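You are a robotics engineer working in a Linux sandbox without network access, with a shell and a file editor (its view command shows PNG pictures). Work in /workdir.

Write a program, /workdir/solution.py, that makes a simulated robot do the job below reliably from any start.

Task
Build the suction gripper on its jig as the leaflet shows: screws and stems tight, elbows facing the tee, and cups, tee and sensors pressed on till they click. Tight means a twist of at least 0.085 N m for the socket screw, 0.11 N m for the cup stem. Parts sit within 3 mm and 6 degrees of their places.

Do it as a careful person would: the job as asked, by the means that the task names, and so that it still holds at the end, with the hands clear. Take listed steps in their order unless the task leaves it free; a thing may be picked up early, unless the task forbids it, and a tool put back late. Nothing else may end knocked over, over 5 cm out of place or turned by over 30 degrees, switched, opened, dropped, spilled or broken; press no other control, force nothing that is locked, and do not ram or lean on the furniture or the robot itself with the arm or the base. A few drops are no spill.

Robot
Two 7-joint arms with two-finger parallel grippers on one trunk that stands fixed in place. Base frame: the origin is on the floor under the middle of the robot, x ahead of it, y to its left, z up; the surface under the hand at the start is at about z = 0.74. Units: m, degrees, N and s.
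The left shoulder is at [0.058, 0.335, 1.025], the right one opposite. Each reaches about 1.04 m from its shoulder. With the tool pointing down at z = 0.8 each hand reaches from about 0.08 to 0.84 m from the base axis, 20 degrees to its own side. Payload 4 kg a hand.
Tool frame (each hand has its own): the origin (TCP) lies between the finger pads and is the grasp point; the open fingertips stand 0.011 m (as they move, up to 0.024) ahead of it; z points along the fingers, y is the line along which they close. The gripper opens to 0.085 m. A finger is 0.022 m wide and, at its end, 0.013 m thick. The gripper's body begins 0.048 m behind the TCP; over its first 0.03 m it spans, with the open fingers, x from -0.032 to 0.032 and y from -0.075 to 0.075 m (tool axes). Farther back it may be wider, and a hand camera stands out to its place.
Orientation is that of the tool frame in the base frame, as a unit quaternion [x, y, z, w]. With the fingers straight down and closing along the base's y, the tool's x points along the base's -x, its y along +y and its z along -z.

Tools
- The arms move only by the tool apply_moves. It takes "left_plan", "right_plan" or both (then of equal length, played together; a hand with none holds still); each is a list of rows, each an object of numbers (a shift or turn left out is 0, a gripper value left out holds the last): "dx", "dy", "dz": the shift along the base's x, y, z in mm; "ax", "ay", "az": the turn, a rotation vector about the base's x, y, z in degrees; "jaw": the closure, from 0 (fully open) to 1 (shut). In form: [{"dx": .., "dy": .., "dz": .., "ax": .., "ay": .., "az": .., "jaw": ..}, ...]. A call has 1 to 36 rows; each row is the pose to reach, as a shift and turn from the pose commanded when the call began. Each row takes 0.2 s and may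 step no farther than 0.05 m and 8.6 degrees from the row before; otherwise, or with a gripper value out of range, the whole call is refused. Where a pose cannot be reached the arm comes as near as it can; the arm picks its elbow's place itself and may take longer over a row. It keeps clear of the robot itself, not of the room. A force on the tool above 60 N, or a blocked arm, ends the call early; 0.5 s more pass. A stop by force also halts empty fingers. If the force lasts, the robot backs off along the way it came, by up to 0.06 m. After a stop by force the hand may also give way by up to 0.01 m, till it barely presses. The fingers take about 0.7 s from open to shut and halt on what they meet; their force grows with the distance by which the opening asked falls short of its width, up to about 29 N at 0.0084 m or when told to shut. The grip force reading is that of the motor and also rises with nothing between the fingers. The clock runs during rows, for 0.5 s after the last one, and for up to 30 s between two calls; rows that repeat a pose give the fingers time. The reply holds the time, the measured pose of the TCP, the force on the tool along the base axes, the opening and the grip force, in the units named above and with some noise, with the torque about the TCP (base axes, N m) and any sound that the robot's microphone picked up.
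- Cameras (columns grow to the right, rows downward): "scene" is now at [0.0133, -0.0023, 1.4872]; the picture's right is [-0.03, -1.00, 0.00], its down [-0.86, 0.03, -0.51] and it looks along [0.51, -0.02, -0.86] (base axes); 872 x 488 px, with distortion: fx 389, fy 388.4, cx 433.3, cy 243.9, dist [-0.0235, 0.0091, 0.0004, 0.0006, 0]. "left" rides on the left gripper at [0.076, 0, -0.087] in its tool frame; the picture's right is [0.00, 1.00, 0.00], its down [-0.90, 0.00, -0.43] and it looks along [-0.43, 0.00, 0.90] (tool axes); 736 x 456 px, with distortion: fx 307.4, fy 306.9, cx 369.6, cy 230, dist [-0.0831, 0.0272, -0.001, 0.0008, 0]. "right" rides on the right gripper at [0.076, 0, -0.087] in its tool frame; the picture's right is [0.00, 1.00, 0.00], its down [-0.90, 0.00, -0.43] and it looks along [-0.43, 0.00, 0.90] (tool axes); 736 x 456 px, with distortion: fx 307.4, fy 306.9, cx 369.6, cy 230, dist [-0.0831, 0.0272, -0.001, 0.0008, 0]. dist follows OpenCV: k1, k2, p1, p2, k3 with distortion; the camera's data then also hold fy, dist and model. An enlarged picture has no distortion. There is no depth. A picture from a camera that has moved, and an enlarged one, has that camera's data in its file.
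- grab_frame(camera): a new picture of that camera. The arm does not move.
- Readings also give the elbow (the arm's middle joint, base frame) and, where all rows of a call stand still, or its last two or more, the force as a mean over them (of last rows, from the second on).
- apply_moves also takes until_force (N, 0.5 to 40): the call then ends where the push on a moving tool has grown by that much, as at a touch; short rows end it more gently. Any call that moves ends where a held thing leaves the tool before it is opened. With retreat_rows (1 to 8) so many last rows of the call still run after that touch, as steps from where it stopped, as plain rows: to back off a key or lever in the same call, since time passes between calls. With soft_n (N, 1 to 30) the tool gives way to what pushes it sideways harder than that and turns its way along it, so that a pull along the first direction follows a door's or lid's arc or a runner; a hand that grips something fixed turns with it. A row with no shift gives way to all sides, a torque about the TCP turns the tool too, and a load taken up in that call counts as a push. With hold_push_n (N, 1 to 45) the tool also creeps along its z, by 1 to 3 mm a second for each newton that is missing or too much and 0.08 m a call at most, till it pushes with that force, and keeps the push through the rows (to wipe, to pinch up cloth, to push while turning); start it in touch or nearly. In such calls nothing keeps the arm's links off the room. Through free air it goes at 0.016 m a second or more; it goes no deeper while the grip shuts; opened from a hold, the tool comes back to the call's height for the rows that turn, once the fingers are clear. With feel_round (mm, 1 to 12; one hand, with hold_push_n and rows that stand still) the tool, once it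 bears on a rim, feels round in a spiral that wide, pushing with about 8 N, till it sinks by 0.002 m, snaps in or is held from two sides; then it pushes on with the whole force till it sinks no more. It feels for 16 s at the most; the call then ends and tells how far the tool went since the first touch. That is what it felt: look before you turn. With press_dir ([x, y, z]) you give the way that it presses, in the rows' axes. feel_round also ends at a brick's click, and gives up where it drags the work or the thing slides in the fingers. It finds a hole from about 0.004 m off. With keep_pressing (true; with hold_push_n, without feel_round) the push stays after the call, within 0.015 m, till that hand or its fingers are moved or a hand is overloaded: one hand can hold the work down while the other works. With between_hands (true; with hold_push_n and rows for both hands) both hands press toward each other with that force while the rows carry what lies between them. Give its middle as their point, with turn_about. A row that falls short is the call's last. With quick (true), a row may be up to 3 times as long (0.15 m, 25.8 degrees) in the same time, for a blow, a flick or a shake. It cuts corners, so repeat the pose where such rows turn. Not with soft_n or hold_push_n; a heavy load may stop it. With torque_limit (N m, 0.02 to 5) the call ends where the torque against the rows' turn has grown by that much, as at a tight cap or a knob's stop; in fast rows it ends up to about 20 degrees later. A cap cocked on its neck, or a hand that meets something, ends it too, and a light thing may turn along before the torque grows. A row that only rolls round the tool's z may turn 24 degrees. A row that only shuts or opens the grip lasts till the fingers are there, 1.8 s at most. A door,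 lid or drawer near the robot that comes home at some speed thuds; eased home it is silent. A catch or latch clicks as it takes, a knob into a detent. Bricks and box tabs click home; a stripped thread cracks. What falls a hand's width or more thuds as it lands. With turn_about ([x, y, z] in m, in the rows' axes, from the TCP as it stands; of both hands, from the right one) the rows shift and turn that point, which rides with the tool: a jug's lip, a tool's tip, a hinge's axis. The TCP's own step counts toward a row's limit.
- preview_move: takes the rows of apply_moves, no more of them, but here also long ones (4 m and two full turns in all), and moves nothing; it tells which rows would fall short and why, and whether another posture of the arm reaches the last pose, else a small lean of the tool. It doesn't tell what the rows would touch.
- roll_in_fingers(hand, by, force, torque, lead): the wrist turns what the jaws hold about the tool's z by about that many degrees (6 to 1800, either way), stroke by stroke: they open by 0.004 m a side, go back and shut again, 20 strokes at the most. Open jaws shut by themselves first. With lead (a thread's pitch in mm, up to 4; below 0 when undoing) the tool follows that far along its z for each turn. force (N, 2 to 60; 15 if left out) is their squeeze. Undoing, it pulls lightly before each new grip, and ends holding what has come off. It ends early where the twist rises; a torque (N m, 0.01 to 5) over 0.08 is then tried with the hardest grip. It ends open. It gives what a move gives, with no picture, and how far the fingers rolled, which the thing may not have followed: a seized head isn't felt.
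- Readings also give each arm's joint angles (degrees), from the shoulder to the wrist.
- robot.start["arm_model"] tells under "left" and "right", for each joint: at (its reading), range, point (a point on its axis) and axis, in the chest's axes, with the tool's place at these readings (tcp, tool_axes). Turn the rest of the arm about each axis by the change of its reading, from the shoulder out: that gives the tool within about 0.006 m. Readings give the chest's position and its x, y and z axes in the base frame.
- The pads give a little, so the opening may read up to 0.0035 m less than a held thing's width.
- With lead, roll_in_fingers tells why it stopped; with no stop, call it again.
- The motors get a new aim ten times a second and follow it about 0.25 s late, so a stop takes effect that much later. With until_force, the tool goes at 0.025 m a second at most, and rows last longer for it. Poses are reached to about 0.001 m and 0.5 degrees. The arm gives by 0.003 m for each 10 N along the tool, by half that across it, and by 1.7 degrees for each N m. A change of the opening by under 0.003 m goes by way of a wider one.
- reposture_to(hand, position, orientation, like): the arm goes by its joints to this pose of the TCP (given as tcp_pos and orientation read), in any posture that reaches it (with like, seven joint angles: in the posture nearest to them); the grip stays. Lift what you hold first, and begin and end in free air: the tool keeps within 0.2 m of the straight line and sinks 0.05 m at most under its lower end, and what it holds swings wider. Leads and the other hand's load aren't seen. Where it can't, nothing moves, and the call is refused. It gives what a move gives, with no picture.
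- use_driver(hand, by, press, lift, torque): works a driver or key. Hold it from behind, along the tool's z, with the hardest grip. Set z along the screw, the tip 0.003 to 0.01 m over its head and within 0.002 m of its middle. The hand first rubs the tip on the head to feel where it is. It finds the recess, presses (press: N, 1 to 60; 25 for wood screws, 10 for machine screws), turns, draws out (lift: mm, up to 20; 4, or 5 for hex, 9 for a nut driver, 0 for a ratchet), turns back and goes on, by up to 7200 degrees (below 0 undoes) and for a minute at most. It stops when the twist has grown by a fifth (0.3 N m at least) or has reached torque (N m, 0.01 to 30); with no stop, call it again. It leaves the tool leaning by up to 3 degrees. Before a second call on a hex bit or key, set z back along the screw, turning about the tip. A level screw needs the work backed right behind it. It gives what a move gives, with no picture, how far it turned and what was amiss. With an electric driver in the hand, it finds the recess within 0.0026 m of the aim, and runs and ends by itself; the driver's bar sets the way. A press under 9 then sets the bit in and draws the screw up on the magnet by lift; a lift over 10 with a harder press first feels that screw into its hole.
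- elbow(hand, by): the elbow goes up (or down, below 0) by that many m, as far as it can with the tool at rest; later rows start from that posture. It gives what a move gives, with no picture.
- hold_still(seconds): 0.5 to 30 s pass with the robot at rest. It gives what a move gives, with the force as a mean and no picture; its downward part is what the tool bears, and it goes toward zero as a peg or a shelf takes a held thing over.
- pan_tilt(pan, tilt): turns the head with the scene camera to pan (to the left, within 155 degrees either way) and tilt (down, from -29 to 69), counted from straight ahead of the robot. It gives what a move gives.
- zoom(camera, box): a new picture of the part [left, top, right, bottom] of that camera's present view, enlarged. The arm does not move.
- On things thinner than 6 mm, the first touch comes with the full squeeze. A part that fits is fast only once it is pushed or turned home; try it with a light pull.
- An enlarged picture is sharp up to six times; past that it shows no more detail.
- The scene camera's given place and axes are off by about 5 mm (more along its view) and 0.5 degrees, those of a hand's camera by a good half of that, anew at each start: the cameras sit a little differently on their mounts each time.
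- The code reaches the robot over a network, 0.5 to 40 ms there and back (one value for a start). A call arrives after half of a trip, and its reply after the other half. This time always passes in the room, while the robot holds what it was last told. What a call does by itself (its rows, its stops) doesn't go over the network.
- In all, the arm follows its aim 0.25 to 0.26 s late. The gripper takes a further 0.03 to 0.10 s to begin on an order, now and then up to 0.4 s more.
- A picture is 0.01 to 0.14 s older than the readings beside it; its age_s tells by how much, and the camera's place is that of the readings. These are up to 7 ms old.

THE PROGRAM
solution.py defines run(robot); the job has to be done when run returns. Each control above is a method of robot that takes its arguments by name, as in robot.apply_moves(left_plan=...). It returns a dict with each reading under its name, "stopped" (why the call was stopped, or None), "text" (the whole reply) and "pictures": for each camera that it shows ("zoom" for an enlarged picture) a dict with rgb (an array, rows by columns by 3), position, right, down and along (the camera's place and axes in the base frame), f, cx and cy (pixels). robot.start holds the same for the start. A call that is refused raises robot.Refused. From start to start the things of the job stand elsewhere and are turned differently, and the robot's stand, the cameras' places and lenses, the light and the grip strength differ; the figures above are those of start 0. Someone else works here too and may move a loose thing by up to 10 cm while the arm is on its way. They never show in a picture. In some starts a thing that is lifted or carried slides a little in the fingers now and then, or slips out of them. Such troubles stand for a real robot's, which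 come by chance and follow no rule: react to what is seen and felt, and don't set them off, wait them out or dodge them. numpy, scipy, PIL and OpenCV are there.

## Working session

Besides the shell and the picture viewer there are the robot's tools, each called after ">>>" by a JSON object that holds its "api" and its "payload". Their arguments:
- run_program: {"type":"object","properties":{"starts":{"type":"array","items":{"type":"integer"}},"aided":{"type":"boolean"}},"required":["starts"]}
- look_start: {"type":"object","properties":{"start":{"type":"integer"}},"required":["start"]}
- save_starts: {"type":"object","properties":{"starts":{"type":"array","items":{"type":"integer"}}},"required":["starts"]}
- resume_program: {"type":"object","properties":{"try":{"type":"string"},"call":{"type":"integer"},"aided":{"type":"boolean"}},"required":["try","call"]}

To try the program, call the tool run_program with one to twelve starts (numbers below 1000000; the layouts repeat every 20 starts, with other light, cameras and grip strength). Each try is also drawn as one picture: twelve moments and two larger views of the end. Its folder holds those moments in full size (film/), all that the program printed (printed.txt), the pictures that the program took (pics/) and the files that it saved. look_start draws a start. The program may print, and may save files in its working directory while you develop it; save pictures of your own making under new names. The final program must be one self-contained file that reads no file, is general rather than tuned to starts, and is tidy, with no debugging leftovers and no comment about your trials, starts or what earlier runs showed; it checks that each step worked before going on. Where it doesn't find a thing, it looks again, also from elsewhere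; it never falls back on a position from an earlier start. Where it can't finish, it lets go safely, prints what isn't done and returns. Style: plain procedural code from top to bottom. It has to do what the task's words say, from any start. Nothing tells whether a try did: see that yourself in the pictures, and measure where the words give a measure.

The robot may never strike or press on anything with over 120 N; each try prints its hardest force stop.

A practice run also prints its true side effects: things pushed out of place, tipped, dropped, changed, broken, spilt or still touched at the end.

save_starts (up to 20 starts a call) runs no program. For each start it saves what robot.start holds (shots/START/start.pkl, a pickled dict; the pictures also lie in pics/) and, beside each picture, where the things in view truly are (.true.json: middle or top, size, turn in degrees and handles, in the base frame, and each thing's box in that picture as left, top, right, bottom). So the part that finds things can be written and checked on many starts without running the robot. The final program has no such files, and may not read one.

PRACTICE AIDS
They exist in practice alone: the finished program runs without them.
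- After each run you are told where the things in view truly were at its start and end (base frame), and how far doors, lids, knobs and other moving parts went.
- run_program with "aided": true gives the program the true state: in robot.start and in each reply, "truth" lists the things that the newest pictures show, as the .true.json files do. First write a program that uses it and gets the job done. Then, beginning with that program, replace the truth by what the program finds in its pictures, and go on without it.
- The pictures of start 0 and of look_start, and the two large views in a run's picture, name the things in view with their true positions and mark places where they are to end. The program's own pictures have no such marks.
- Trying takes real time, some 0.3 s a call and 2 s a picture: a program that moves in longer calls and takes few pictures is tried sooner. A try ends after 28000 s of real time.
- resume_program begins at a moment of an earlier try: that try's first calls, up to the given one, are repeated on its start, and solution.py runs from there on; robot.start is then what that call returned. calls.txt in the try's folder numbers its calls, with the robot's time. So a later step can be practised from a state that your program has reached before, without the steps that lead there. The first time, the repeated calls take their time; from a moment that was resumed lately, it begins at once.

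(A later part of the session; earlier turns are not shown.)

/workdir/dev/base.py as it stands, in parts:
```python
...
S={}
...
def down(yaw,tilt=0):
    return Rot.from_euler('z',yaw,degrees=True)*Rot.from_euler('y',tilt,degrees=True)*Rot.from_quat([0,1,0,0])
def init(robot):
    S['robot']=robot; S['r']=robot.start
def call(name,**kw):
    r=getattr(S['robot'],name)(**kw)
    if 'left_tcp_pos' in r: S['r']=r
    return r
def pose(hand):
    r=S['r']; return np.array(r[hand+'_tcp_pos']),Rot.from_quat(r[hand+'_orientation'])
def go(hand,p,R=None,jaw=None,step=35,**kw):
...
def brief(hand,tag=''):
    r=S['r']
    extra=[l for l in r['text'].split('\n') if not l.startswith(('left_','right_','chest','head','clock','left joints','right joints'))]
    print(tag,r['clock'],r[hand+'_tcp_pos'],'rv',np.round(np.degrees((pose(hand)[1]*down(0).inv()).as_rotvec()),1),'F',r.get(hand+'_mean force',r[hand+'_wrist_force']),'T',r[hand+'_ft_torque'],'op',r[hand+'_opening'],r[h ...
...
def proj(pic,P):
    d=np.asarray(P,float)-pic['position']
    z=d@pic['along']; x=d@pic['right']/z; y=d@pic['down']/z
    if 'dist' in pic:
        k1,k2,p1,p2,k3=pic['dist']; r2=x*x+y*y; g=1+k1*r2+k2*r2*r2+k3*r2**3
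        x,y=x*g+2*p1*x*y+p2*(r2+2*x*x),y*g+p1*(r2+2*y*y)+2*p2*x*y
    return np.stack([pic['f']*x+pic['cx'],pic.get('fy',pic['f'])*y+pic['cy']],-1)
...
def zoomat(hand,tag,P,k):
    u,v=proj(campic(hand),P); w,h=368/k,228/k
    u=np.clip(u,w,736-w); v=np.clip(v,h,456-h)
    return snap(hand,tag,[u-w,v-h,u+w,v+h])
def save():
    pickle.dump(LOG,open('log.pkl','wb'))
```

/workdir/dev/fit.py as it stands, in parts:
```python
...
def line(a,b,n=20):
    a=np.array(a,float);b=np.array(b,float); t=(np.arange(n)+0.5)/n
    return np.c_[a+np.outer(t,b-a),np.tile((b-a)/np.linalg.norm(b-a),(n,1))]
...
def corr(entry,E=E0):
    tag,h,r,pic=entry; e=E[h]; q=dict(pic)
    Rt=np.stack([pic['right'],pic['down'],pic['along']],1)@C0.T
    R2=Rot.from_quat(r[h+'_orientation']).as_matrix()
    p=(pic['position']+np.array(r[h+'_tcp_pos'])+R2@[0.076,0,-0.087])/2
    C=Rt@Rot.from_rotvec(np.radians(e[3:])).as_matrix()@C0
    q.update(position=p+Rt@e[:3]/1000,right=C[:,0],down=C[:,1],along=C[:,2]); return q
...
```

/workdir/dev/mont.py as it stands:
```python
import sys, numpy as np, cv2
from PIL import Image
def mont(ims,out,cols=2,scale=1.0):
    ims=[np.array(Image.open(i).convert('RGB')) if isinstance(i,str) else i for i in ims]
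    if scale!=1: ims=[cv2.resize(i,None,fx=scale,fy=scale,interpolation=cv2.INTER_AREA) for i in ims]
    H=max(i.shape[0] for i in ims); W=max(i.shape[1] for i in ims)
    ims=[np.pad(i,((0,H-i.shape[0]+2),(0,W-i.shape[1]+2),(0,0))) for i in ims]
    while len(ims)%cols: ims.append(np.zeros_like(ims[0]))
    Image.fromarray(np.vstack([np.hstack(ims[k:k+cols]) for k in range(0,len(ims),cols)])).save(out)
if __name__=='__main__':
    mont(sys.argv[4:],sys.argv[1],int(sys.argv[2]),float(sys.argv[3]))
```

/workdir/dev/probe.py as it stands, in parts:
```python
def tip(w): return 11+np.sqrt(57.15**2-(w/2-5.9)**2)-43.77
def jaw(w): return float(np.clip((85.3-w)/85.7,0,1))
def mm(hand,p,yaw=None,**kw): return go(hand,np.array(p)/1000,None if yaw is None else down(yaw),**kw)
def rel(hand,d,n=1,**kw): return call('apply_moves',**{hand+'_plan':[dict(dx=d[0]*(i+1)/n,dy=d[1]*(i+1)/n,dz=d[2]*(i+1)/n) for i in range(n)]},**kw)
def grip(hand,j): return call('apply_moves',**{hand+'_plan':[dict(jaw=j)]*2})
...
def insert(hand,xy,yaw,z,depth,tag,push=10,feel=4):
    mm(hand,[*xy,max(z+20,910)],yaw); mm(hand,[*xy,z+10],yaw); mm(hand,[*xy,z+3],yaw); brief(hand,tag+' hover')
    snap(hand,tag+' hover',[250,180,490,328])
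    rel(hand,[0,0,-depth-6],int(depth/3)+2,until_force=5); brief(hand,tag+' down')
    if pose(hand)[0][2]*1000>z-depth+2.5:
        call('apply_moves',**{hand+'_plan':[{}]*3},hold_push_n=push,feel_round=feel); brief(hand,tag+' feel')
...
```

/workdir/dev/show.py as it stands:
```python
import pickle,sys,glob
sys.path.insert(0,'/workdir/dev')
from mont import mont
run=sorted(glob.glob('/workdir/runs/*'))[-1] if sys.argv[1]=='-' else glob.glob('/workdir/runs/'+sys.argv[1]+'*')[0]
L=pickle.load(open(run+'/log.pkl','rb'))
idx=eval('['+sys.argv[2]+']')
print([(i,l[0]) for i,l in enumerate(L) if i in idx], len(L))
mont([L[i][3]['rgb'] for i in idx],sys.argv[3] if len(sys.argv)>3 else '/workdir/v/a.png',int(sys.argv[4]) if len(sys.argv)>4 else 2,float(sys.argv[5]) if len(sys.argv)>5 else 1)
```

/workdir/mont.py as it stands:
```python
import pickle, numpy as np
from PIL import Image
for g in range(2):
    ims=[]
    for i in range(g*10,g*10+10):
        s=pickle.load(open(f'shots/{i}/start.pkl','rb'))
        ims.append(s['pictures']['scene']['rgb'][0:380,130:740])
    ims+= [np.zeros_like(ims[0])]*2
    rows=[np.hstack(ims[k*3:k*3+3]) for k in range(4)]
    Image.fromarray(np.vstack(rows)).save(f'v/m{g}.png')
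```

View /workdir/v/a.png

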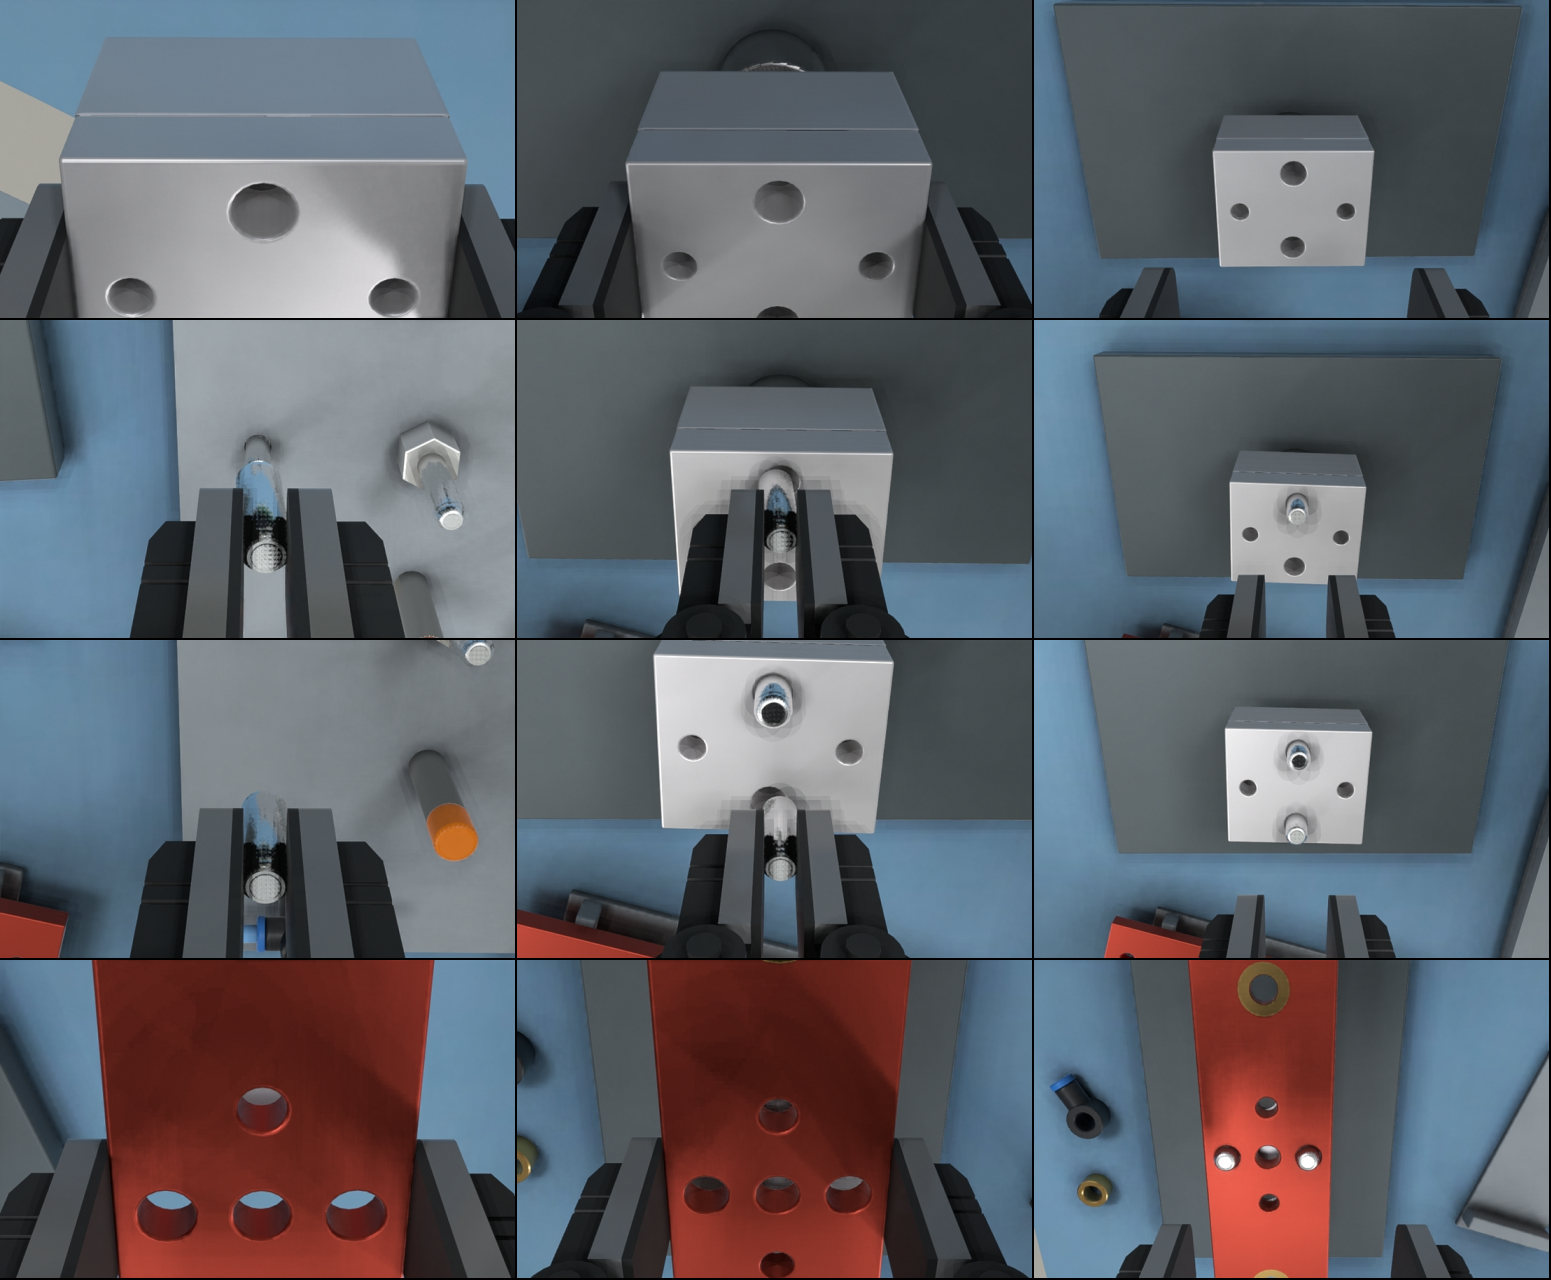

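```bash
cd /workdir; sed -i "s/    S\['robot'\]=robot; S\['r'\]=robot.start/    S['robot']=robot; S['r']=robot.start; call('hold_still',seconds=0.5)/" dev/base.py; sed -i "s/    S\['robot'\]=robot; S\['r'\]=robot.start/    S['robot']=robot; S['r']=robot.start; call('hold_still',seconds=0.5)/" solution.py; grep -n "S\['robot'\]=robot" solution.py
```

```text
8:    S['robot']=robot; S['r']=robot.start; call('hold_still',seconds=0.5)
```

>>> {"api": "resume_program", "payload": {"try": "007_start0", "call": 67, "aided": true}}

```text
start 0: the program ran to its end; ended at 638 s after 74 calls; force stops 0; side effects: none; picture: runs/009_start0/film.png
truly, at the start (base frame, m): head block middle [0.432, -0.237, 0.76], turned -149.0 degrees; cross bar middle [0.561, 0.036, 0.76], turned -108.0 degrees; dowel pin middle [0.408, 0.215, 0.757], turned -93.0 degrees; banjo elbow middle [0.314, 0.04, 0.746], turned 118.0 degrees; brass spacer middle [0.313, -0.008, 0.745], turned -120.0 degrees; dowel pin middle [0.463, 0.211, 0.757], turned -93.0 degrees; banjo elbow middle [0.601, -0.137, 0.746], turned -100.0 degrees; brass spacer middle [0.642, 0.105, 0.745], turned 146.0 degrees; socket screw middle [0.414, 0.322, 0.755], turned -93.0 degrees; socket screw middle [0.411, 0.269, 0.755], turned -93.0 degrees; cup stem middle [0.469, 0.319, 0.772], turned -93.0 degrees; cup stem middle [0.466, 0.265, 0.772], turned -93.0 degrees; suction cup middle [0.538, -0.176, 0.749], turned -25.0 degrees; suction cup middle [0.344, -0.277, 0.749], turned 108.0 degrees; plate sensor middle [0.524, 0.316, 0.773], turned -93.0 degrees; plate sensor middle [0.521, 0.262, 0.773], turned -93.0 degrees
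truly, at the end (base frame, m): head block middle [0.41, 0.05, 0.802], turned -89.0 degrees; cross bar middle [0.41, 0.05, 0.826], turned -89.0 degrees; dowel pin middle [0.396, 0.05, 0.822], turned 30.0 degrees; banjo elbow middle [0.314, 0.04, 0.746], turned 118.0 degrees; brass spacer middle [0.313, -0.008, 0.745], turned -120.0 degrees; dowel pin middle [0.424, 0.05, 0.822], turned 14.0 degrees; banjo elbow middle [0.601, -0.137, 0.746], turned -100.0 degrees; brass spacer middle [0.642, 0.105, 0.745], turned 146.0 degrees; socket screw middle [0.41, 0.068, 0.826], turned 66.0 degrees; socket screw middle [0.41, 0.032, 0.827], turned -75.0 degrees; cup stem middle [0.425, 0.109, 0.764], turned -176.0 degrees; cup stem middle [0.411, -0.005, 0.848], turned -31.0 degrees; suction cup middle [0.538, -0.176, 0.749], turned -25.0 degrees; suction cup middle [0.344, -0.277, 0.749], turned 108.0 degrees; plate sensor middle [0.524, 0.316, 0.773], turned -94.0 degrees; plate sensor middle [0.521, 0.262, 0.773], turned -94.0 degrees
0.2659, 0.911] rv [-0.1 -0.2 -2.9] F [-0.1, -0.2, -0.8] T [0.02, 0.02, 0.04] op 0.0089 28.4
stem hover 473.0 [0.4114, -0.0044, 0.8718] rv [ 0.  -0.3  0.3] F [-1.1, 2.1, 10.1] T [0.15, 0.0, 0.02] op 0.0089 29.2
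stem down 474.1 [0.4111, -0.0052, 0.873] rv [ 0.  -0.6  0.2] F [0.6, 0.9, 1.3] T [0.02, -0.01, 0.0] op 0.0089 29.4 stopped in row 2 (left hand): the force on the tool changed by as much as was asked; the commanded pose now lies on the row's line, as far along as the tool got
stem feel 491.1 [0.4076, -0.0083, 0.8686] rv [ 1.9 -1.1  0.6] F [0.64, -0.7, 7.54] T [0.18, -0.29, -0.05] op 0.0089 28.9 the left tool went since the first touch: [-0.0036, -0.0031, -0.0038]
roll 562.4 [0.409, -0.0089, 0.8665] rv [  1.6  -0.2 -68.8] F [0.03, 0.31, -0.4] T [-0.01, -0.01, 0.0] op 0.0151 0.1 fingers rolled: 970.0 strokes: 6
roll 600.0 [0.4094, -0.0055, 0.8671] rv [ 0.8 -1.8 41.4] F [0.27, -0.07, 0.14] T [-0.01, 0.0, 0.01] op 0.0144 0.1 fingers rolled: 246.0 strokes: 4 stopped: the twist at the wrist rose to the torque asked for
   T cup stem [0.469, 0.32, 0.772] -91.0 0 [0.747, 0.797]
   T cup stem [0.411, -0.005, 0.848] -31.0 0 [0.823, 0.873]
stem grip 607.1 [0.4694, 0.3194, 0.7815] rv [ 0.2 -0.1 -2.5] F [0.02, -0.63, 0.33] T [-0.03, 0.03, 0.0] op 0.0169 28.9
stem up 609.5 [0.4686, 0.3203, 0.9093] rv [ 0.1 -0.2 -3. ] F [-0.7, 0.6, -0.7] T [0.03, 0.03, 0.01] op 0.0169 29.1
stem hover 613.1 [0.4119, 0.1068, 0.8668] rv [ 0.1 -0.1  0.2] F [0.7, 0.6, -0.5] T [0.02, -0.01, 0.02] op 0.0169 29.0
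stem down 614.7 [0.412, 0.1076, 0.864] rv [0.1 0.  0.2] F [0.7, -0.3, 1.6] T [-0.04, -0.03, 0.0] op 0.0169 28.9 stopped in row 2 (left hand): the force on the tool changed by as much as was asked; the commanded pose now lies on the row's line, as far along as the tool got
roll 632.7 [0.4131, 0.1059, 0.8596] rv [ 1.0e-01 -1.0e-01  1.2e+02] F [0.04, 0.01, -0.15] T [-0.02, -0.04, 0.02] op 0.0 23.2 heard: thud fingers rolled: 60.0 strokes: 1 stopped: the grip shut on nothing
roll 634.8 [0.4131, 0.1059, 0.8596] rv [ 1.0e-01 -1.0e-01  1.2e+02] F [0.24, -0.17, 0.12] T [-0.01, -0.02, 0.02] op 0.0 23.6 fingers rolled: 0.0 strokes: 0 stopped: the jaws are shut, and hold nothing
roll 636.8 [0.4131, 0.1059, 0.8596] rv [ 1.0e-01 -1.0e-01  1.2e+02] F [0.19, -0.21, 0.06] T [0.02, 0.01, 0.0] op 0.0 23.5 fingers rolled: 0.0 strokes: 0 stopped: the jaws are shut, and hold nothing
   T cup stem [0.425, 0.109, 0.764] -176.0 98 [0.752, 0.775]
   T cup stem [0.411, -0.005, 0.848] -31.0 0 [0.823, 0.873]
```

```bash
cd /workdir; d=$(ls -d runs/* | tail -1); head -c 4500 $d/printed.txt; tail -1 $d/calls.txt; python3 dev/show.py - '0,1,2,5,6,7,8,11' v/a.png 4 0.5
```

```text
screw grip 110.8 [0.4102, 0.2702, 0.7853] rv [ 0.1 -0.1 -2.9] F [-0.13, 0.04, -0.28] T [-0.01, -0.03, -0.01] op 0.0089 29.0
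screw up 113.0 [0.4085, 0.2706, 0.9096] rv [ 0.1 -0.1 -2.9] F [1.3, 0.2, 0.1] T [0.03, 0.02, 0.02] op 0.0089 28.6
screw hover 116.6 [0.4092, 0.0329, 0.8724] rv [-0.1 -0.1 -0.2] F [0.5, 0.3, 0.9] T [-0.03, -0.06, 0.01] op 0.0089 28.4
screw down 118.2 [0.4085, 0.0331, 0.8609] rv [-0.3 -0.2 -0.2] F [-0.7, -1.6, -0.2] T [-0.04, 0.02, -0.02] op 0.0082 28.9 stopped in row 4 (left hand): the force on the tool changed by as much as was asked; the commanded pose now lies on the row's line, as far along as the tool got
roll 188.1 [0.4091, 0.0326, 0.8599] rv [ -0.7  -0.5 -70.2] F [0.12, 0.08, 0.22] T [0.0, 0.01, -0.03] op 0.0148 0.0 fingers rolled: 970.0 strokes: 6
roll 208.7 [0.4095, 0.032, 0.8615] rv [ -0.7   0.5 100.7] F [0.09, 0.03, -0.02] T [-0.05, 0.02, 0.02] op 0.0148 0.1 fingers rolled: 2.0 strokes: 2 stopped: it turns too hard, or the strokes slip, at about 0.03 N m
roll 285.0 [0.4099, 0.0327, 0.8577] rv [  -0.2   -1.  -169.1] F [-0.07, 0.12, 0.07] T [-0.01, 0.0, 0.01] op 0.0127 0.1 fingers rolled: 624.0 strokes: 6
   T socket screw [0.414, 0.322, 0.755] -93.0 0 [0.745, 0.765]
   T socket screw [0.41, 0.032, 0.827] -76.0 0 [0.817, 0.837]
screw grip 294.1 [0.4164, 0.3212, 0.7849] rv [ 0.2  0.  -3.2] F [-0.22, 1.44, 2.0] T [0.07, 0.01, 0.01] op 0.0089 28.3
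screw up 296.6 [0.4127, 0.323, 0.909] rv [-0.2 -0.2 -2.6] F [0.1, -0.2, -0.3] T [-0.01, 0.02, 0.0] op 0.0089 28.8
screw hover 300.2 [0.4097, 0.0687, 0.8719] rv [-0.1  0.2  0.2] F [0.1, 1.2, -0.2] T [0.0, -0.01, 0.02] op 0.0089 28.3
screw down 301.3 [0.4092, 0.067, 0.8717] rv [-0.1  0.2  0.1] F [0.2, -0.6, 0.9] T [-0.04, -0.03, -0.01] op 0.0089 29.3 stopped in row 3 (left hand): the force on the tool changed by as much as was asked; the commanded pose now lies on the row's line, as far along as the tool got
screw feel 306.5 [0.4114, 0.0691, 0.8615] rv [-0.1 -0.1  0.1] F [-0.43, -0.06, 7.16] T [0.02, 0.0, 0.03] op 0.0084 28.7 the left tool went since the first touch: [0.002, 0.0021, -0.0087] stopped in row 3 (left hand): it sank and bears again, or is held from two sides; the commanded pose is now the measured one
roll 369.4 [0.4105, 0.0687, 0.8587] rv [-0.1  0.1 49.8] F [0.03, -0.14, 0.19] T [-0.01, 0.03, -0.01] op 0.0145 0.1 fingers rolled: 1030.0 strokes: 6
roll 428.4 [0.4103, 0.0695, 0.8576] rv [ -0.5   0.2 -70.2] F [0.26, 0.11, 0.27] T [0.01, 0.05, 0.01] op 0.0145 0.0 fingers rolled: 840.0 strokes: 6
roll 460.6 [0.4111, 0.0683, 0.857] rv [ 0.2  0.2 16.6] F [-0.15, 0.05, -0.02] T [-0.01, 0.0, 0.01] op 0.0157 0.2 fingers rolled: 142.0 strokes: 4 stopped: the twist at the wrist rose to the torque asked for
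   T socket screw [0.41, 0.068, 0.826] 63.0 0 [0.816, 0.836]
   T socket screw [0.409, 0.032, 0.827] -78.0 0 [0.817, 0.837]
stem grip 466.9 [0.4653, 0.2638, 0.7913] rv [ 0.9 -0.5 -2.9] F [-2.56, -1.21, 14.51] T [0.63, -0.05, 0.1] op 0.0089 29.0
stem up 469.4 [0.466, 0.2659, 0.911] rv [-0.1 -0.2 -2.9] F [-0.1, -0.2, -0.8] T [0.02, 0.02, 0.04] op 0.0089 28.4
stem hover 473.0 [0.4114, -0.0044, 0.8718] rv [ 0.  -0.3  0.3] F [-1.1, 2.1, 10.1] T [0.15, 0.0, 0.02] op 0.0089 29.2
stem down 474.1 [0.4111, -0.0052, 0.873] rv [ 0.  -0.6  0.2] F [0.6, 0.9, 1.3] T [0.02, -0.01, 0.0] op 0.0089 29.4 stopped in row 2 (left hand): the force on the tool changed by as much as was asked; the commanded pose now lies on the row's line, as far along as the tool got
stem feel 491.1 [0.4076, -0.0083, 0.8686] rv [ 1.9 -1.1  0.6] F [0.64, -0.7, 7.54] T [0.18, -0.29, -0.05] op 0.0089 28.9 the left tool went since the first touch: [-0.0036, -0.0031, -0.0038]
roll 562.4 [0.409, -0.0089, 0.8665] rv [  1.6  -0.2 -68.8] F [0.03, 0.31, -0.4] T [-0.01, -0.01, 0.0] op 0.0151 0.1 fingers rolled: 970.0 strokes: 6
roll 600.0 [0.4094, -0.0055, 0.8671] rv [ 0.8 -1.8 41.4] F [0.27, -0.07, 0.14] T [-0.01, 0.0, 0.01] op 0.0144 0.1 fingers rolled: 246.0 strokes: 4 stopped: the twist at the wrist rose to the torque asked for
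   T cup stem [0.469, 0.32, 0.772] -91.0 0 [0.747, 0.797]
   T cup stem [0.411, -0.005, 0.848] -31.0 0 [0.823, 0.873]
stem grip 607.1 [0.4694, 0.3194, 0.7815] rv [ 0.2 -0.1 -2.5] F [0.02, -0.63, 0.33] T [-0.03, 0.03, 0.0] op 0.0169 28.9
stem up 609.5 [0.4686, 0.3203, 0.9093] rv [ 0.1 -0.2 -3. ] F [-0.7, 0.6, -0.7] T [0.03, 0.03, 0.01] op 0.0169 29.1
stem hover 613.1 [0.4119, 0.1068, 0.8668] rv [ 0.1 -0.1  0.2] F [0.7, 0.6, -0.5] T [0.02, -0.01, 0.02] op 0.0169 29.0
stem141 638.0 s grab_frame
[(0, 'screw held'), (1, 'screw hover'), (2, 'done'), (5, 'done'), (6, 'stem held'), (7, 'stem hover'), (8, 'done'), (11, 'done')] 12
```

```bash
cd /workdir
sed -n '55,62p' runs/009_start0/calls.txt; grep -n "" runs/009_start0/calls.txt | sed -n '100,125p' | cut -d: -f2 | tr '\n' ';'
```

```text
55 72.3 s apply_moves
56 73.6 s apply_moves
57 73.6 s zoom
58 75.3 s apply_moves
59 76.2 s apply_moves
60 77.0 s apply_moves
61 77.0 s zoom
62 94.9 s apply_moves
100 369.4 s roll_in_fingers;101 428.4 s roll_in_fingers;102 460.6 s roll_in_fingers;103 461.8 s apply_moves;104 461.8 s zoom;105 461.8 s grab_frame;106 463.6 s apply_moves;107 464.7 s apply_moves;108 465.6 s apply_moves;109 466.9 s apply_moves;110 468.1 s apply_moves;111 469.4 s apply_moves;112 469.4 s zoom;113 471.6 s apply_moves;114 472.3 s apply_moves;115 473.0 s apply_moves;116 473.0 s zoom;117 474.1 s apply_moves;118 491.1 s apply_moves;119 562.4 s roll_in_fingers;120 600.0 s roll_in_fingers;121 601.1 s apply_moves;122 601.1 s zoom;123 601.2 s grab_frame;124 603.7 s apply_moves;125 604.8 s apply_moves;
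```

View /workdir/v/a.png

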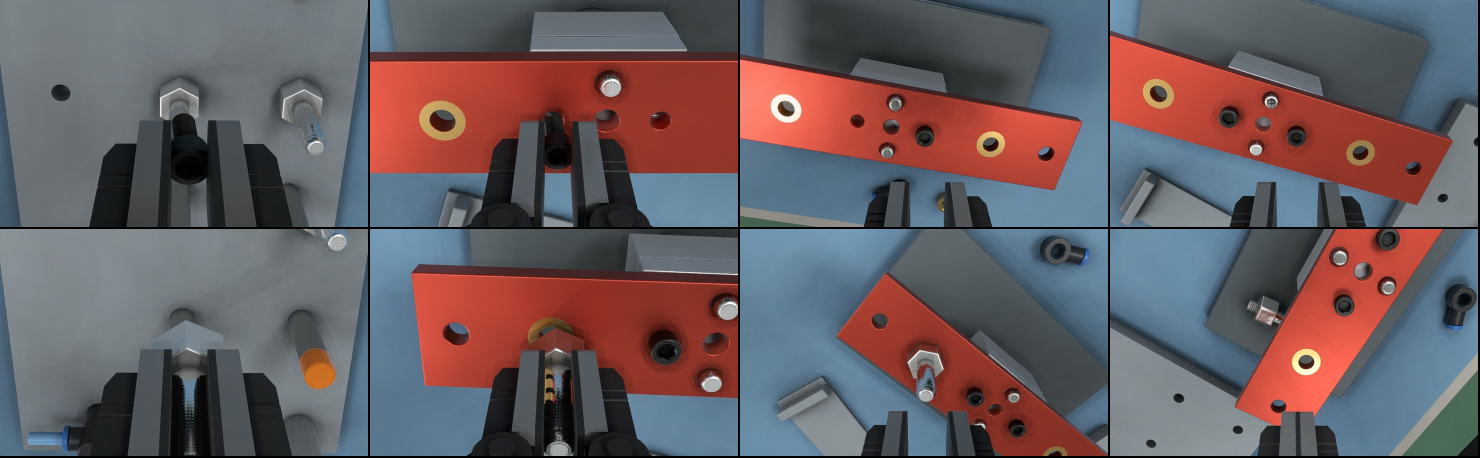

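```bash
cd /workdir; cat dev/base.py dev/probe.py > solution.py; cat >> solution.py <<'EOF'
def view(hand,P,yaw,dist,tilt):
    R=down(yaw,tilt)
    cam=np.array(P)/1000-R.apply([-0.4308,0,0.9024])*dist
    go(hand,cam-R.apply([0.076,0,-0.087]),R); brief(hand,'view')
def run(robot):
    init(robot)
    xy=[466,265]
    mm('left',[*xy,900],-3,jaw=jaw(33))
    mm('right',[400,-50,1000],0)
    view('right',[466,265,830],60,0.33,-45)
    for z in (810,800,792,786,781.4):
        mm('left',[*xy,z],-3,until_force=5); brief('left',z)
        zoomat('right','side',[0.466,0.265,0.83],2.2)
    mm('left',[*xy,900],-3)
    mm('left',[420,150,900],-30)
    for w in (85,33,10):
        grip('left',jaw(w)); zoomat('right','side',[0.42,0.15,0.95],1.2)
    save()
EOF
```

```text
(no output)
```

>>> {"api": "run_program", "payload": {"starts": [0]}}

```text
start 0: the program ran to its end; ended at 22 s after 22 calls; force stops 0; side effects: none; picture: runs/010_start0/film.png
truly, at the start (base frame, m): head block middle [0.432, -0.237, 0.76], turned -149.0 degrees; cross bar middle [0.561, 0.036, 0.76], turned -108.0 degrees; dowel pin middle [0.408, 0.215, 0.757], turned -93.0 degrees; banjo elbow middle [0.314, 0.04, 0.746], turned 118.0 degrees; brass spacer middle [0.313, -0.008, 0.745], turned -120.0 degrees; dowel pin middle [0.463, 0.211, 0.757], turned -93.0 degrees; banjo elbow middle [0.601, -0.137, 0.746], turned -100.0 degrees; brass spacer middle [0.642, 0.105, 0.745], turned 146.0 degrees; socket screw middle [0.414, 0.322, 0.755], turned -93.0 degrees; socket screw middle [0.411, 0.269, 0.755], turned -93.0 degrees; cup stem middle [0.469, 0.319, 0.772], turned -93.0 degrees; cup stem middle [0.466, 0.265, 0.772], turned -93.0 degrees; suction cup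 middle [0.538, -0.176, 0.749], turned -25.0 degrees; suction cup middle [0.344, -0.277, 0.749], turned 108.0 degrees; plate sensor middle [0.524, 0.316, 0.773], turned -93.0 degrees; plate sensor middle [0.521, 0.262, 0.773], turned -93.0 degrees
truly, at the end (base frame, m): head block middle [0.432, -0.237, 0.76], turned -149.0 degrees; cross bar middle [0.561, 0.036, 0.76], turned -108.0 degrees; dowel pin middle [0.408, 0.215, 0.757], turned -93.0 degrees; banjo elbow middle [0.314, 0.04, 0.746], turned 118.0 degrees; brass spacer middle [0.313, -0.008, 0.745], turned -120.0 degrees; dowel pin middle [0.463, 0.211, 0.757], turned -93.0 degrees; banjo elbow middle [0.601, -0.137, 0.746], turned -100.0 degrees; brass spacer middle [0.642, 0.105, 0.745], turned 146.0 degrees; socket screw middle [0.414, 0.322, 0.755], turned -93.0 degrees; socket screw middle [0.411, 0.269, 0.755], turned -93.0 degrees; cup stem middle [0.469, 0.319, 0.772], turned -94.0 degrees; cup stem middle [0.466, 0.265, 0.772], turned -93.0 degrees; suction cup middle [0.538, -0.176, 0.749], turned -25.0 degrees; suction cup middle [0.344, -0.277, 0.749], turned 108.0 degrees; plate sensor middle [0.524, 0.316, 0.773], turned -93.0 degrees; plate sensor middle [0.521, 0.262, 0.773], turned -93.0 degrees
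view 7.3 [0.3695, 0.0941, 0.933] rv [ 24.  -40.3  56.9] F [0.2, -0.1, -0.2] T [0.0, 0.02, 0.0] op 0.0852 0.0
810 11.4 [0.4657, 0.2633, 0.8117] rv [ 0.1  0.  -3.2] F [0.2, -0.1, 0.2] T [-0.03, -0.03, 0.04] op 0.0332 0.0
800 12.4 [0.4656, 0.264, 0.7989] rv [-0.5  0.  -3.3] F [0.5, 0.1, -0.1] T [-0.03, 0.02, -0.02] op 0.0332 0.2
792 13.2 [0.468, 0.2659, 0.7915] rv [ 0.   0.  -2.6] F [1.3, 0.2, 0.5] T [0.03, 0.02, 0.02] op 0.0332 0.1
786 14.0 [0.4659, 0.2639, 0.787] rv [ 0.1  0.  -2.7] F [-0.1, 0.3, 1.0] T [0.02, -0.02, 0.01] op 0.0332 0.1
781.4 15.0 [0.4661, 0.2645, 0.7872] rv [ 0.3  0.  -3.2] F [0.4, -0.4, 0.8] T [0.07, -0.02, -0.05] op 0.0332 0.7 stopped in row 1 (left hand): the force on the tool changed by as much as was asked; the commanded pose now lies on the row's line, as far along as the tool got
```

```bash
cd /workdir; python3 dev/show.py - '4,5,6,7' v/a.png 2 0.8
```

```text
[(4, 'side'), (5, 'side'), (6, 'side'), (7, 'side')] 8
```

View /workdir/v/a.png

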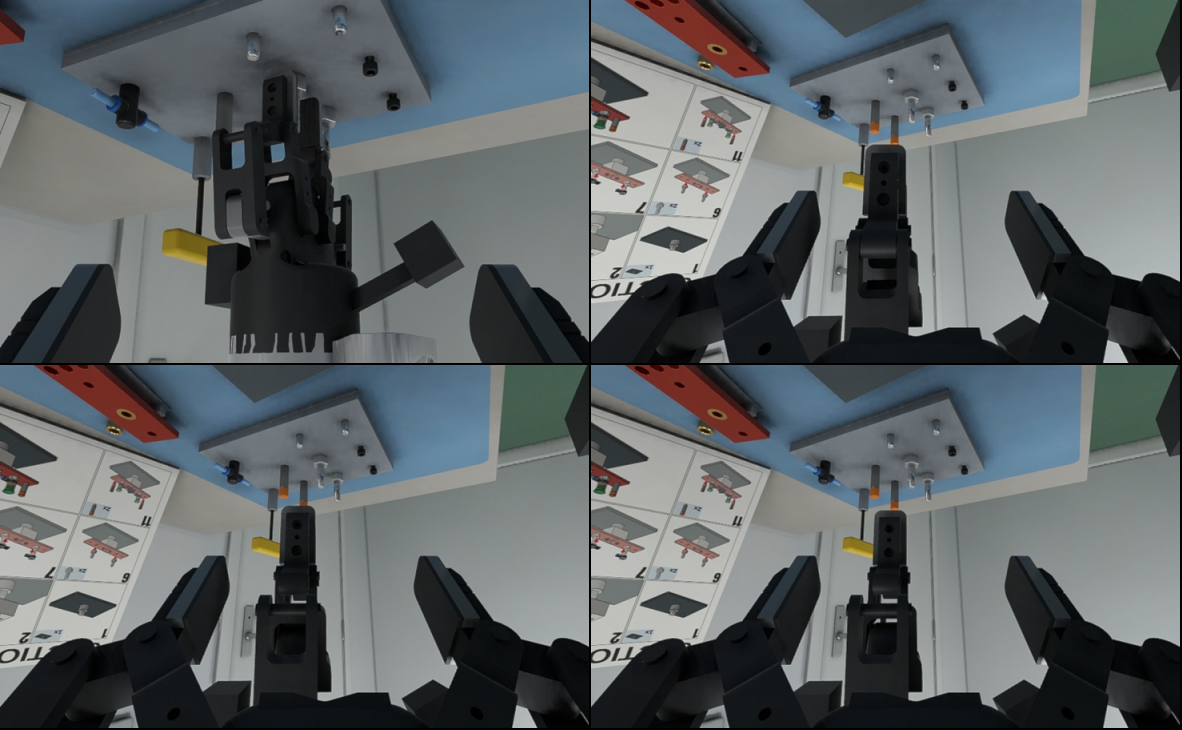

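```bash
cd /workdir
cat dev/base.py dev/probe.py > solution.py; cat >> solution.py <<'EOF'
def view(hand,P,yaw,dist,tilt):
    R=down(yaw,tilt)
    cam=np.array(P)/1000-R.apply([-0.4308,0,0.9024])*dist
    go(hand,cam-R.apply([0.076,0,-0.087]),R); brief(hand,'view')
def run(robot):
    init(robot)
    mm('left',[450,260,900],-10)
    mm('right',[400,-150,1000],0)
    view('right',[450,260,930],60,0.42,-62)
    for yaw,w in ((-10,85),(60,85),(60,33),(60,10),(150,10)):
        mm('left',[450,260,900],yaw); grip('left',jaw(w)); zoomat('right','side',[0.45,0.26,0.95],2.2)
    save()
EOF
cat > dev/an7.py <<'EOF'
import pickle,sys,glob; sys.path.insert(0,'dev')
from fit import *; from mont import mont
L=pickle.load(open(sorted(glob.glob('runs/*'))[-1]+'/log.pkl','rb'))
ims=[]
for i,ax in ((1,1),(2,1),(3,1),(4,0)):
    pic=corr(L[i]); r=L[i][2]; p=np.array(r['left_tcp_pos']); R=Rot.from_quat(r['left_orientation'])
    a,z=np.meshgrid(np.arange(-120,120,0.5),np.arange(-150,35,0.5))
    P=np.zeros(a.shape+(3,)); P[...,ax]=a; P[...,2]=z
    uv=proj(pic,p+R.apply(P.reshape(-1,3)/1000).reshape(P.shape)).astype(np.float32)
    im=cv2.remap(pic['rgb'],uv[...,0],uv[...,1],cv2.INTER_LINEAR); im=(255*(im/255.)**0.6).astype(np.uint8)
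    for g in range(-120,120,20): cv2.line(im,((g+120)*2,0),((g+120)*2,999),(255,255,0) if g==0 else (0,160,255),1)
    for g in range(-140,35,20): cv2.line(im,(0,(g+150)*2),(999,(g+150)*2),(255,255,0) if g==0 else (0,160,255),1)
    ims.append(im)
mont(ims,'v/a.png')
EOF
```

```text
(no output)
```

>>> {"api": "run_program", "payload": {"starts": [0]}}

```text
start 0: the program ran to its end; ended at 21 s after 19 calls; force stops 0; side effects: none; picture: runs/011_start0/film.png
truly, at the start (base frame, m): head block middle [0.432, -0.237, 0.76], turned -149.0 degrees; cross bar middle [0.561, 0.036, 0.76], turned -108.0 degrees; dowel pin middle [0.408, 0.215, 0.757], turned -93.0 degrees; banjo elbow middle [0.314, 0.04, 0.746], turned 118.0 degrees; brass spacer middle [0.313, -0.008, 0.745], turned -120.0 degrees; dowel pin middle [0.463, 0.211, 0.757], turned -93.0 degrees; banjo elbow middle [0.601, -0.137, 0.746], turned -100.0 degrees; brass spacer middle [0.642, 0.105, 0.745], turned 146.0 degrees; socket screw middle [0.414, 0.322, 0.755], turned -93.0 degrees; socket screw middle [0.411, 0.269, 0.755], turned -93.0 degrees; cup stem middle [0.469, 0.319, 0.772], turned -93.0 degrees; cup stem middle [0.466, 0.265, 0.772], turned -93.0 degrees; suction cup middle [0.538, -0.176, 0.749], turned -25.0 degrees; suction cup middle [0.344, -0.277, 0.749], turned 108.0 degrees; plate sensor middle [0.524, 0.316, 0.773], turned -93.0 degrees; plate sensor middle [0.521, 0.262, 0.773], turned -93.0 degrees
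truly, at the end (base frame, m): cross bar middle [0.561, 0.036, 0.76], turned -108.0 degrees; dowel pin middle [0.408, 0.215, 0.757], turned -93.0 degrees; banjo elbow middle [0.314, 0.04, 0.746], turned 118.0 degrees; brass spacer middle [0.313, -0.008, 0.745], turned -120.0 degrees; dowel pin middle [0.463, 0.211, 0.757], turned -93.0 degrees; banjo elbow middle [0.601, -0.137, 0.746], turned -100.0 degrees; brass spacer middle [0.642, 0.105, 0.745], turned 146.0 degrees; socket screw middle [0.414, 0.322, 0.755], turned -93.0 degrees; socket screw middle [0.411, 0.269, 0.755], turned -93.0 degrees; cup stem middle [0.469, 0.319, 0.772], turned -93.0 degrees; cup stem middle [0.466, 0.265, 0.772], turned -93.0 degrees; suction cup middle [0.538, -0.176, 0.749], turned -25.0 degrees; suction cup middle [0.344, -0.277, 0.749], turned 108.0 degrees; plate sensor middle [0.524, 0.316, 0.773], turned -93.0 degrees; plate sensor middle [0.521, 0.262, 0.773], turned -93.0 degrees; tube tee middle [0.572, 0.219, 0.765], turned -93.0 degrees
view 7.9 [0.3225, -0.0429, 0.982] rv [ 24.  -41.3  39.8] F [0.1, -0.2, 0.0] T [-0.01, 0.0, -0.04] op 0.0852 0.1 right hand out of reach, approached as far as the arm can: row 9 (row 9: joint 4 at its end (1 is at the shoulder); short by 0.013 m and 6.0 degrees)
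```

```bash
cd /workdir; python3 dev/an7.py
```

```text
(no output)
```

View /workdir/v/a.png

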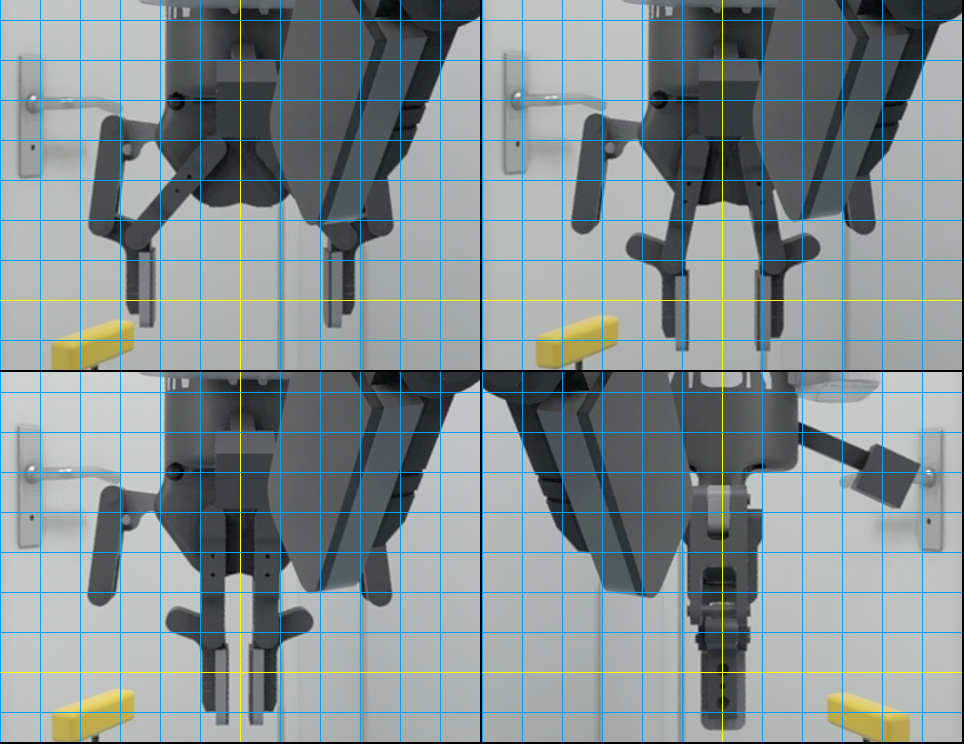

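```bash
cd /workdir
cat dev/base.py dev/probe.py > solution.py; cat >> solution.py <<'EOF'
import sys
def near(T,name,p):
    c=[t for t in T if t['name'].endswith(name)]
    return min(c,key=lambda t:np.linalg.norm(np.array(t['centre'])*1000-p)) if c else None
def inhand(hand,name,tag):
    r=call('grab_frame',camera=hand); p,R=pose(hand)
    t=near(r['truth'],name,p*1000)
    if t is None: print('  ',tag,'not seen'); return None
    print('  ',tag,S['r']['clock'],np.round(R.inv().apply(np.array(t['centre'])-p)*1000),'yaw',round((t['yaw']-(R*down(0).inv()).as_euler('zyx',degrees=True)[0])%360),'tilt',t['tilt'],'op',S['r'][hand+'_opening'],S['r'][hand+'_gripper_force'],t['centre'],S['r']['stopped'] or '',[l for l in S['r']['text'].split('\n') if 'heard' in l])
    return t
def run(robot):
    sys.stdout=open('out.txt','w')
    init(robot)
    mm('left',[400,330,1000],0); mm('right',[400,-300,1000],0)
    T=call('grab_frame',camera='scene')['truth']
    for hand,name,tz,w in (('right','block',762,52),('right','cup',742,22),('left','pin',760,8),('right','spacer',742,16),('left','sensor',786,12),('right','bar',757,44)):
        t=near(T,name,np.array([400,-200,750]) if hand=='right' else np.array([300,200,750]))
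        if t is None: continue
        print(name,t['centre'])
        yaw={'block':(t['yaw']+90)%180-180,'bar':t['yaw'],'pin':t['yaw']+90,'sensor':t['yaw']+90}.get(name,0)
        xy=np.array(t['centre'][:2])*1000
        mm(hand,[*xy,900],yaw,jaw=jaw(w+14))
        t=inhand(hand,name,'above')
        if t is None: continue
        xy=np.array(t['centre'][:2])*1000
        if name=='block': yaw=(t['yaw']+90)%180-180
        z=tz+tip(w)
        mm(hand,[*xy,z+30],yaw); mm(hand,[*xy,z],yaw,until_force=10)
        grip(hand,1); inhand(hand,name,'grip')
        mm(hand,[*xy,900],yaw); inhand(hand,name,'up')
        if S['r'][hand+'_opening']>0.003:
            mm(hand,[420,0,900],yaw); inhand(hand,name,'carried')
        if S['r'][hand+'_opening']>0.003:
            mm(hand,[*xy,900],yaw); mm(hand,[*xy,z+18],yaw); inhand(hand,name,'back')
            mm(hand,[*xy,z],yaw,until_force=5)
        grip(hand,jaw(w+14)); rel(hand,[0,0,100],3)
        if name in('cup','pin','spacer','sensor'): mm(hand,[400,330 if hand=='left' else -300,950],0)
    sys.stdout.flush()
EOF
```

```text
(no output)
```

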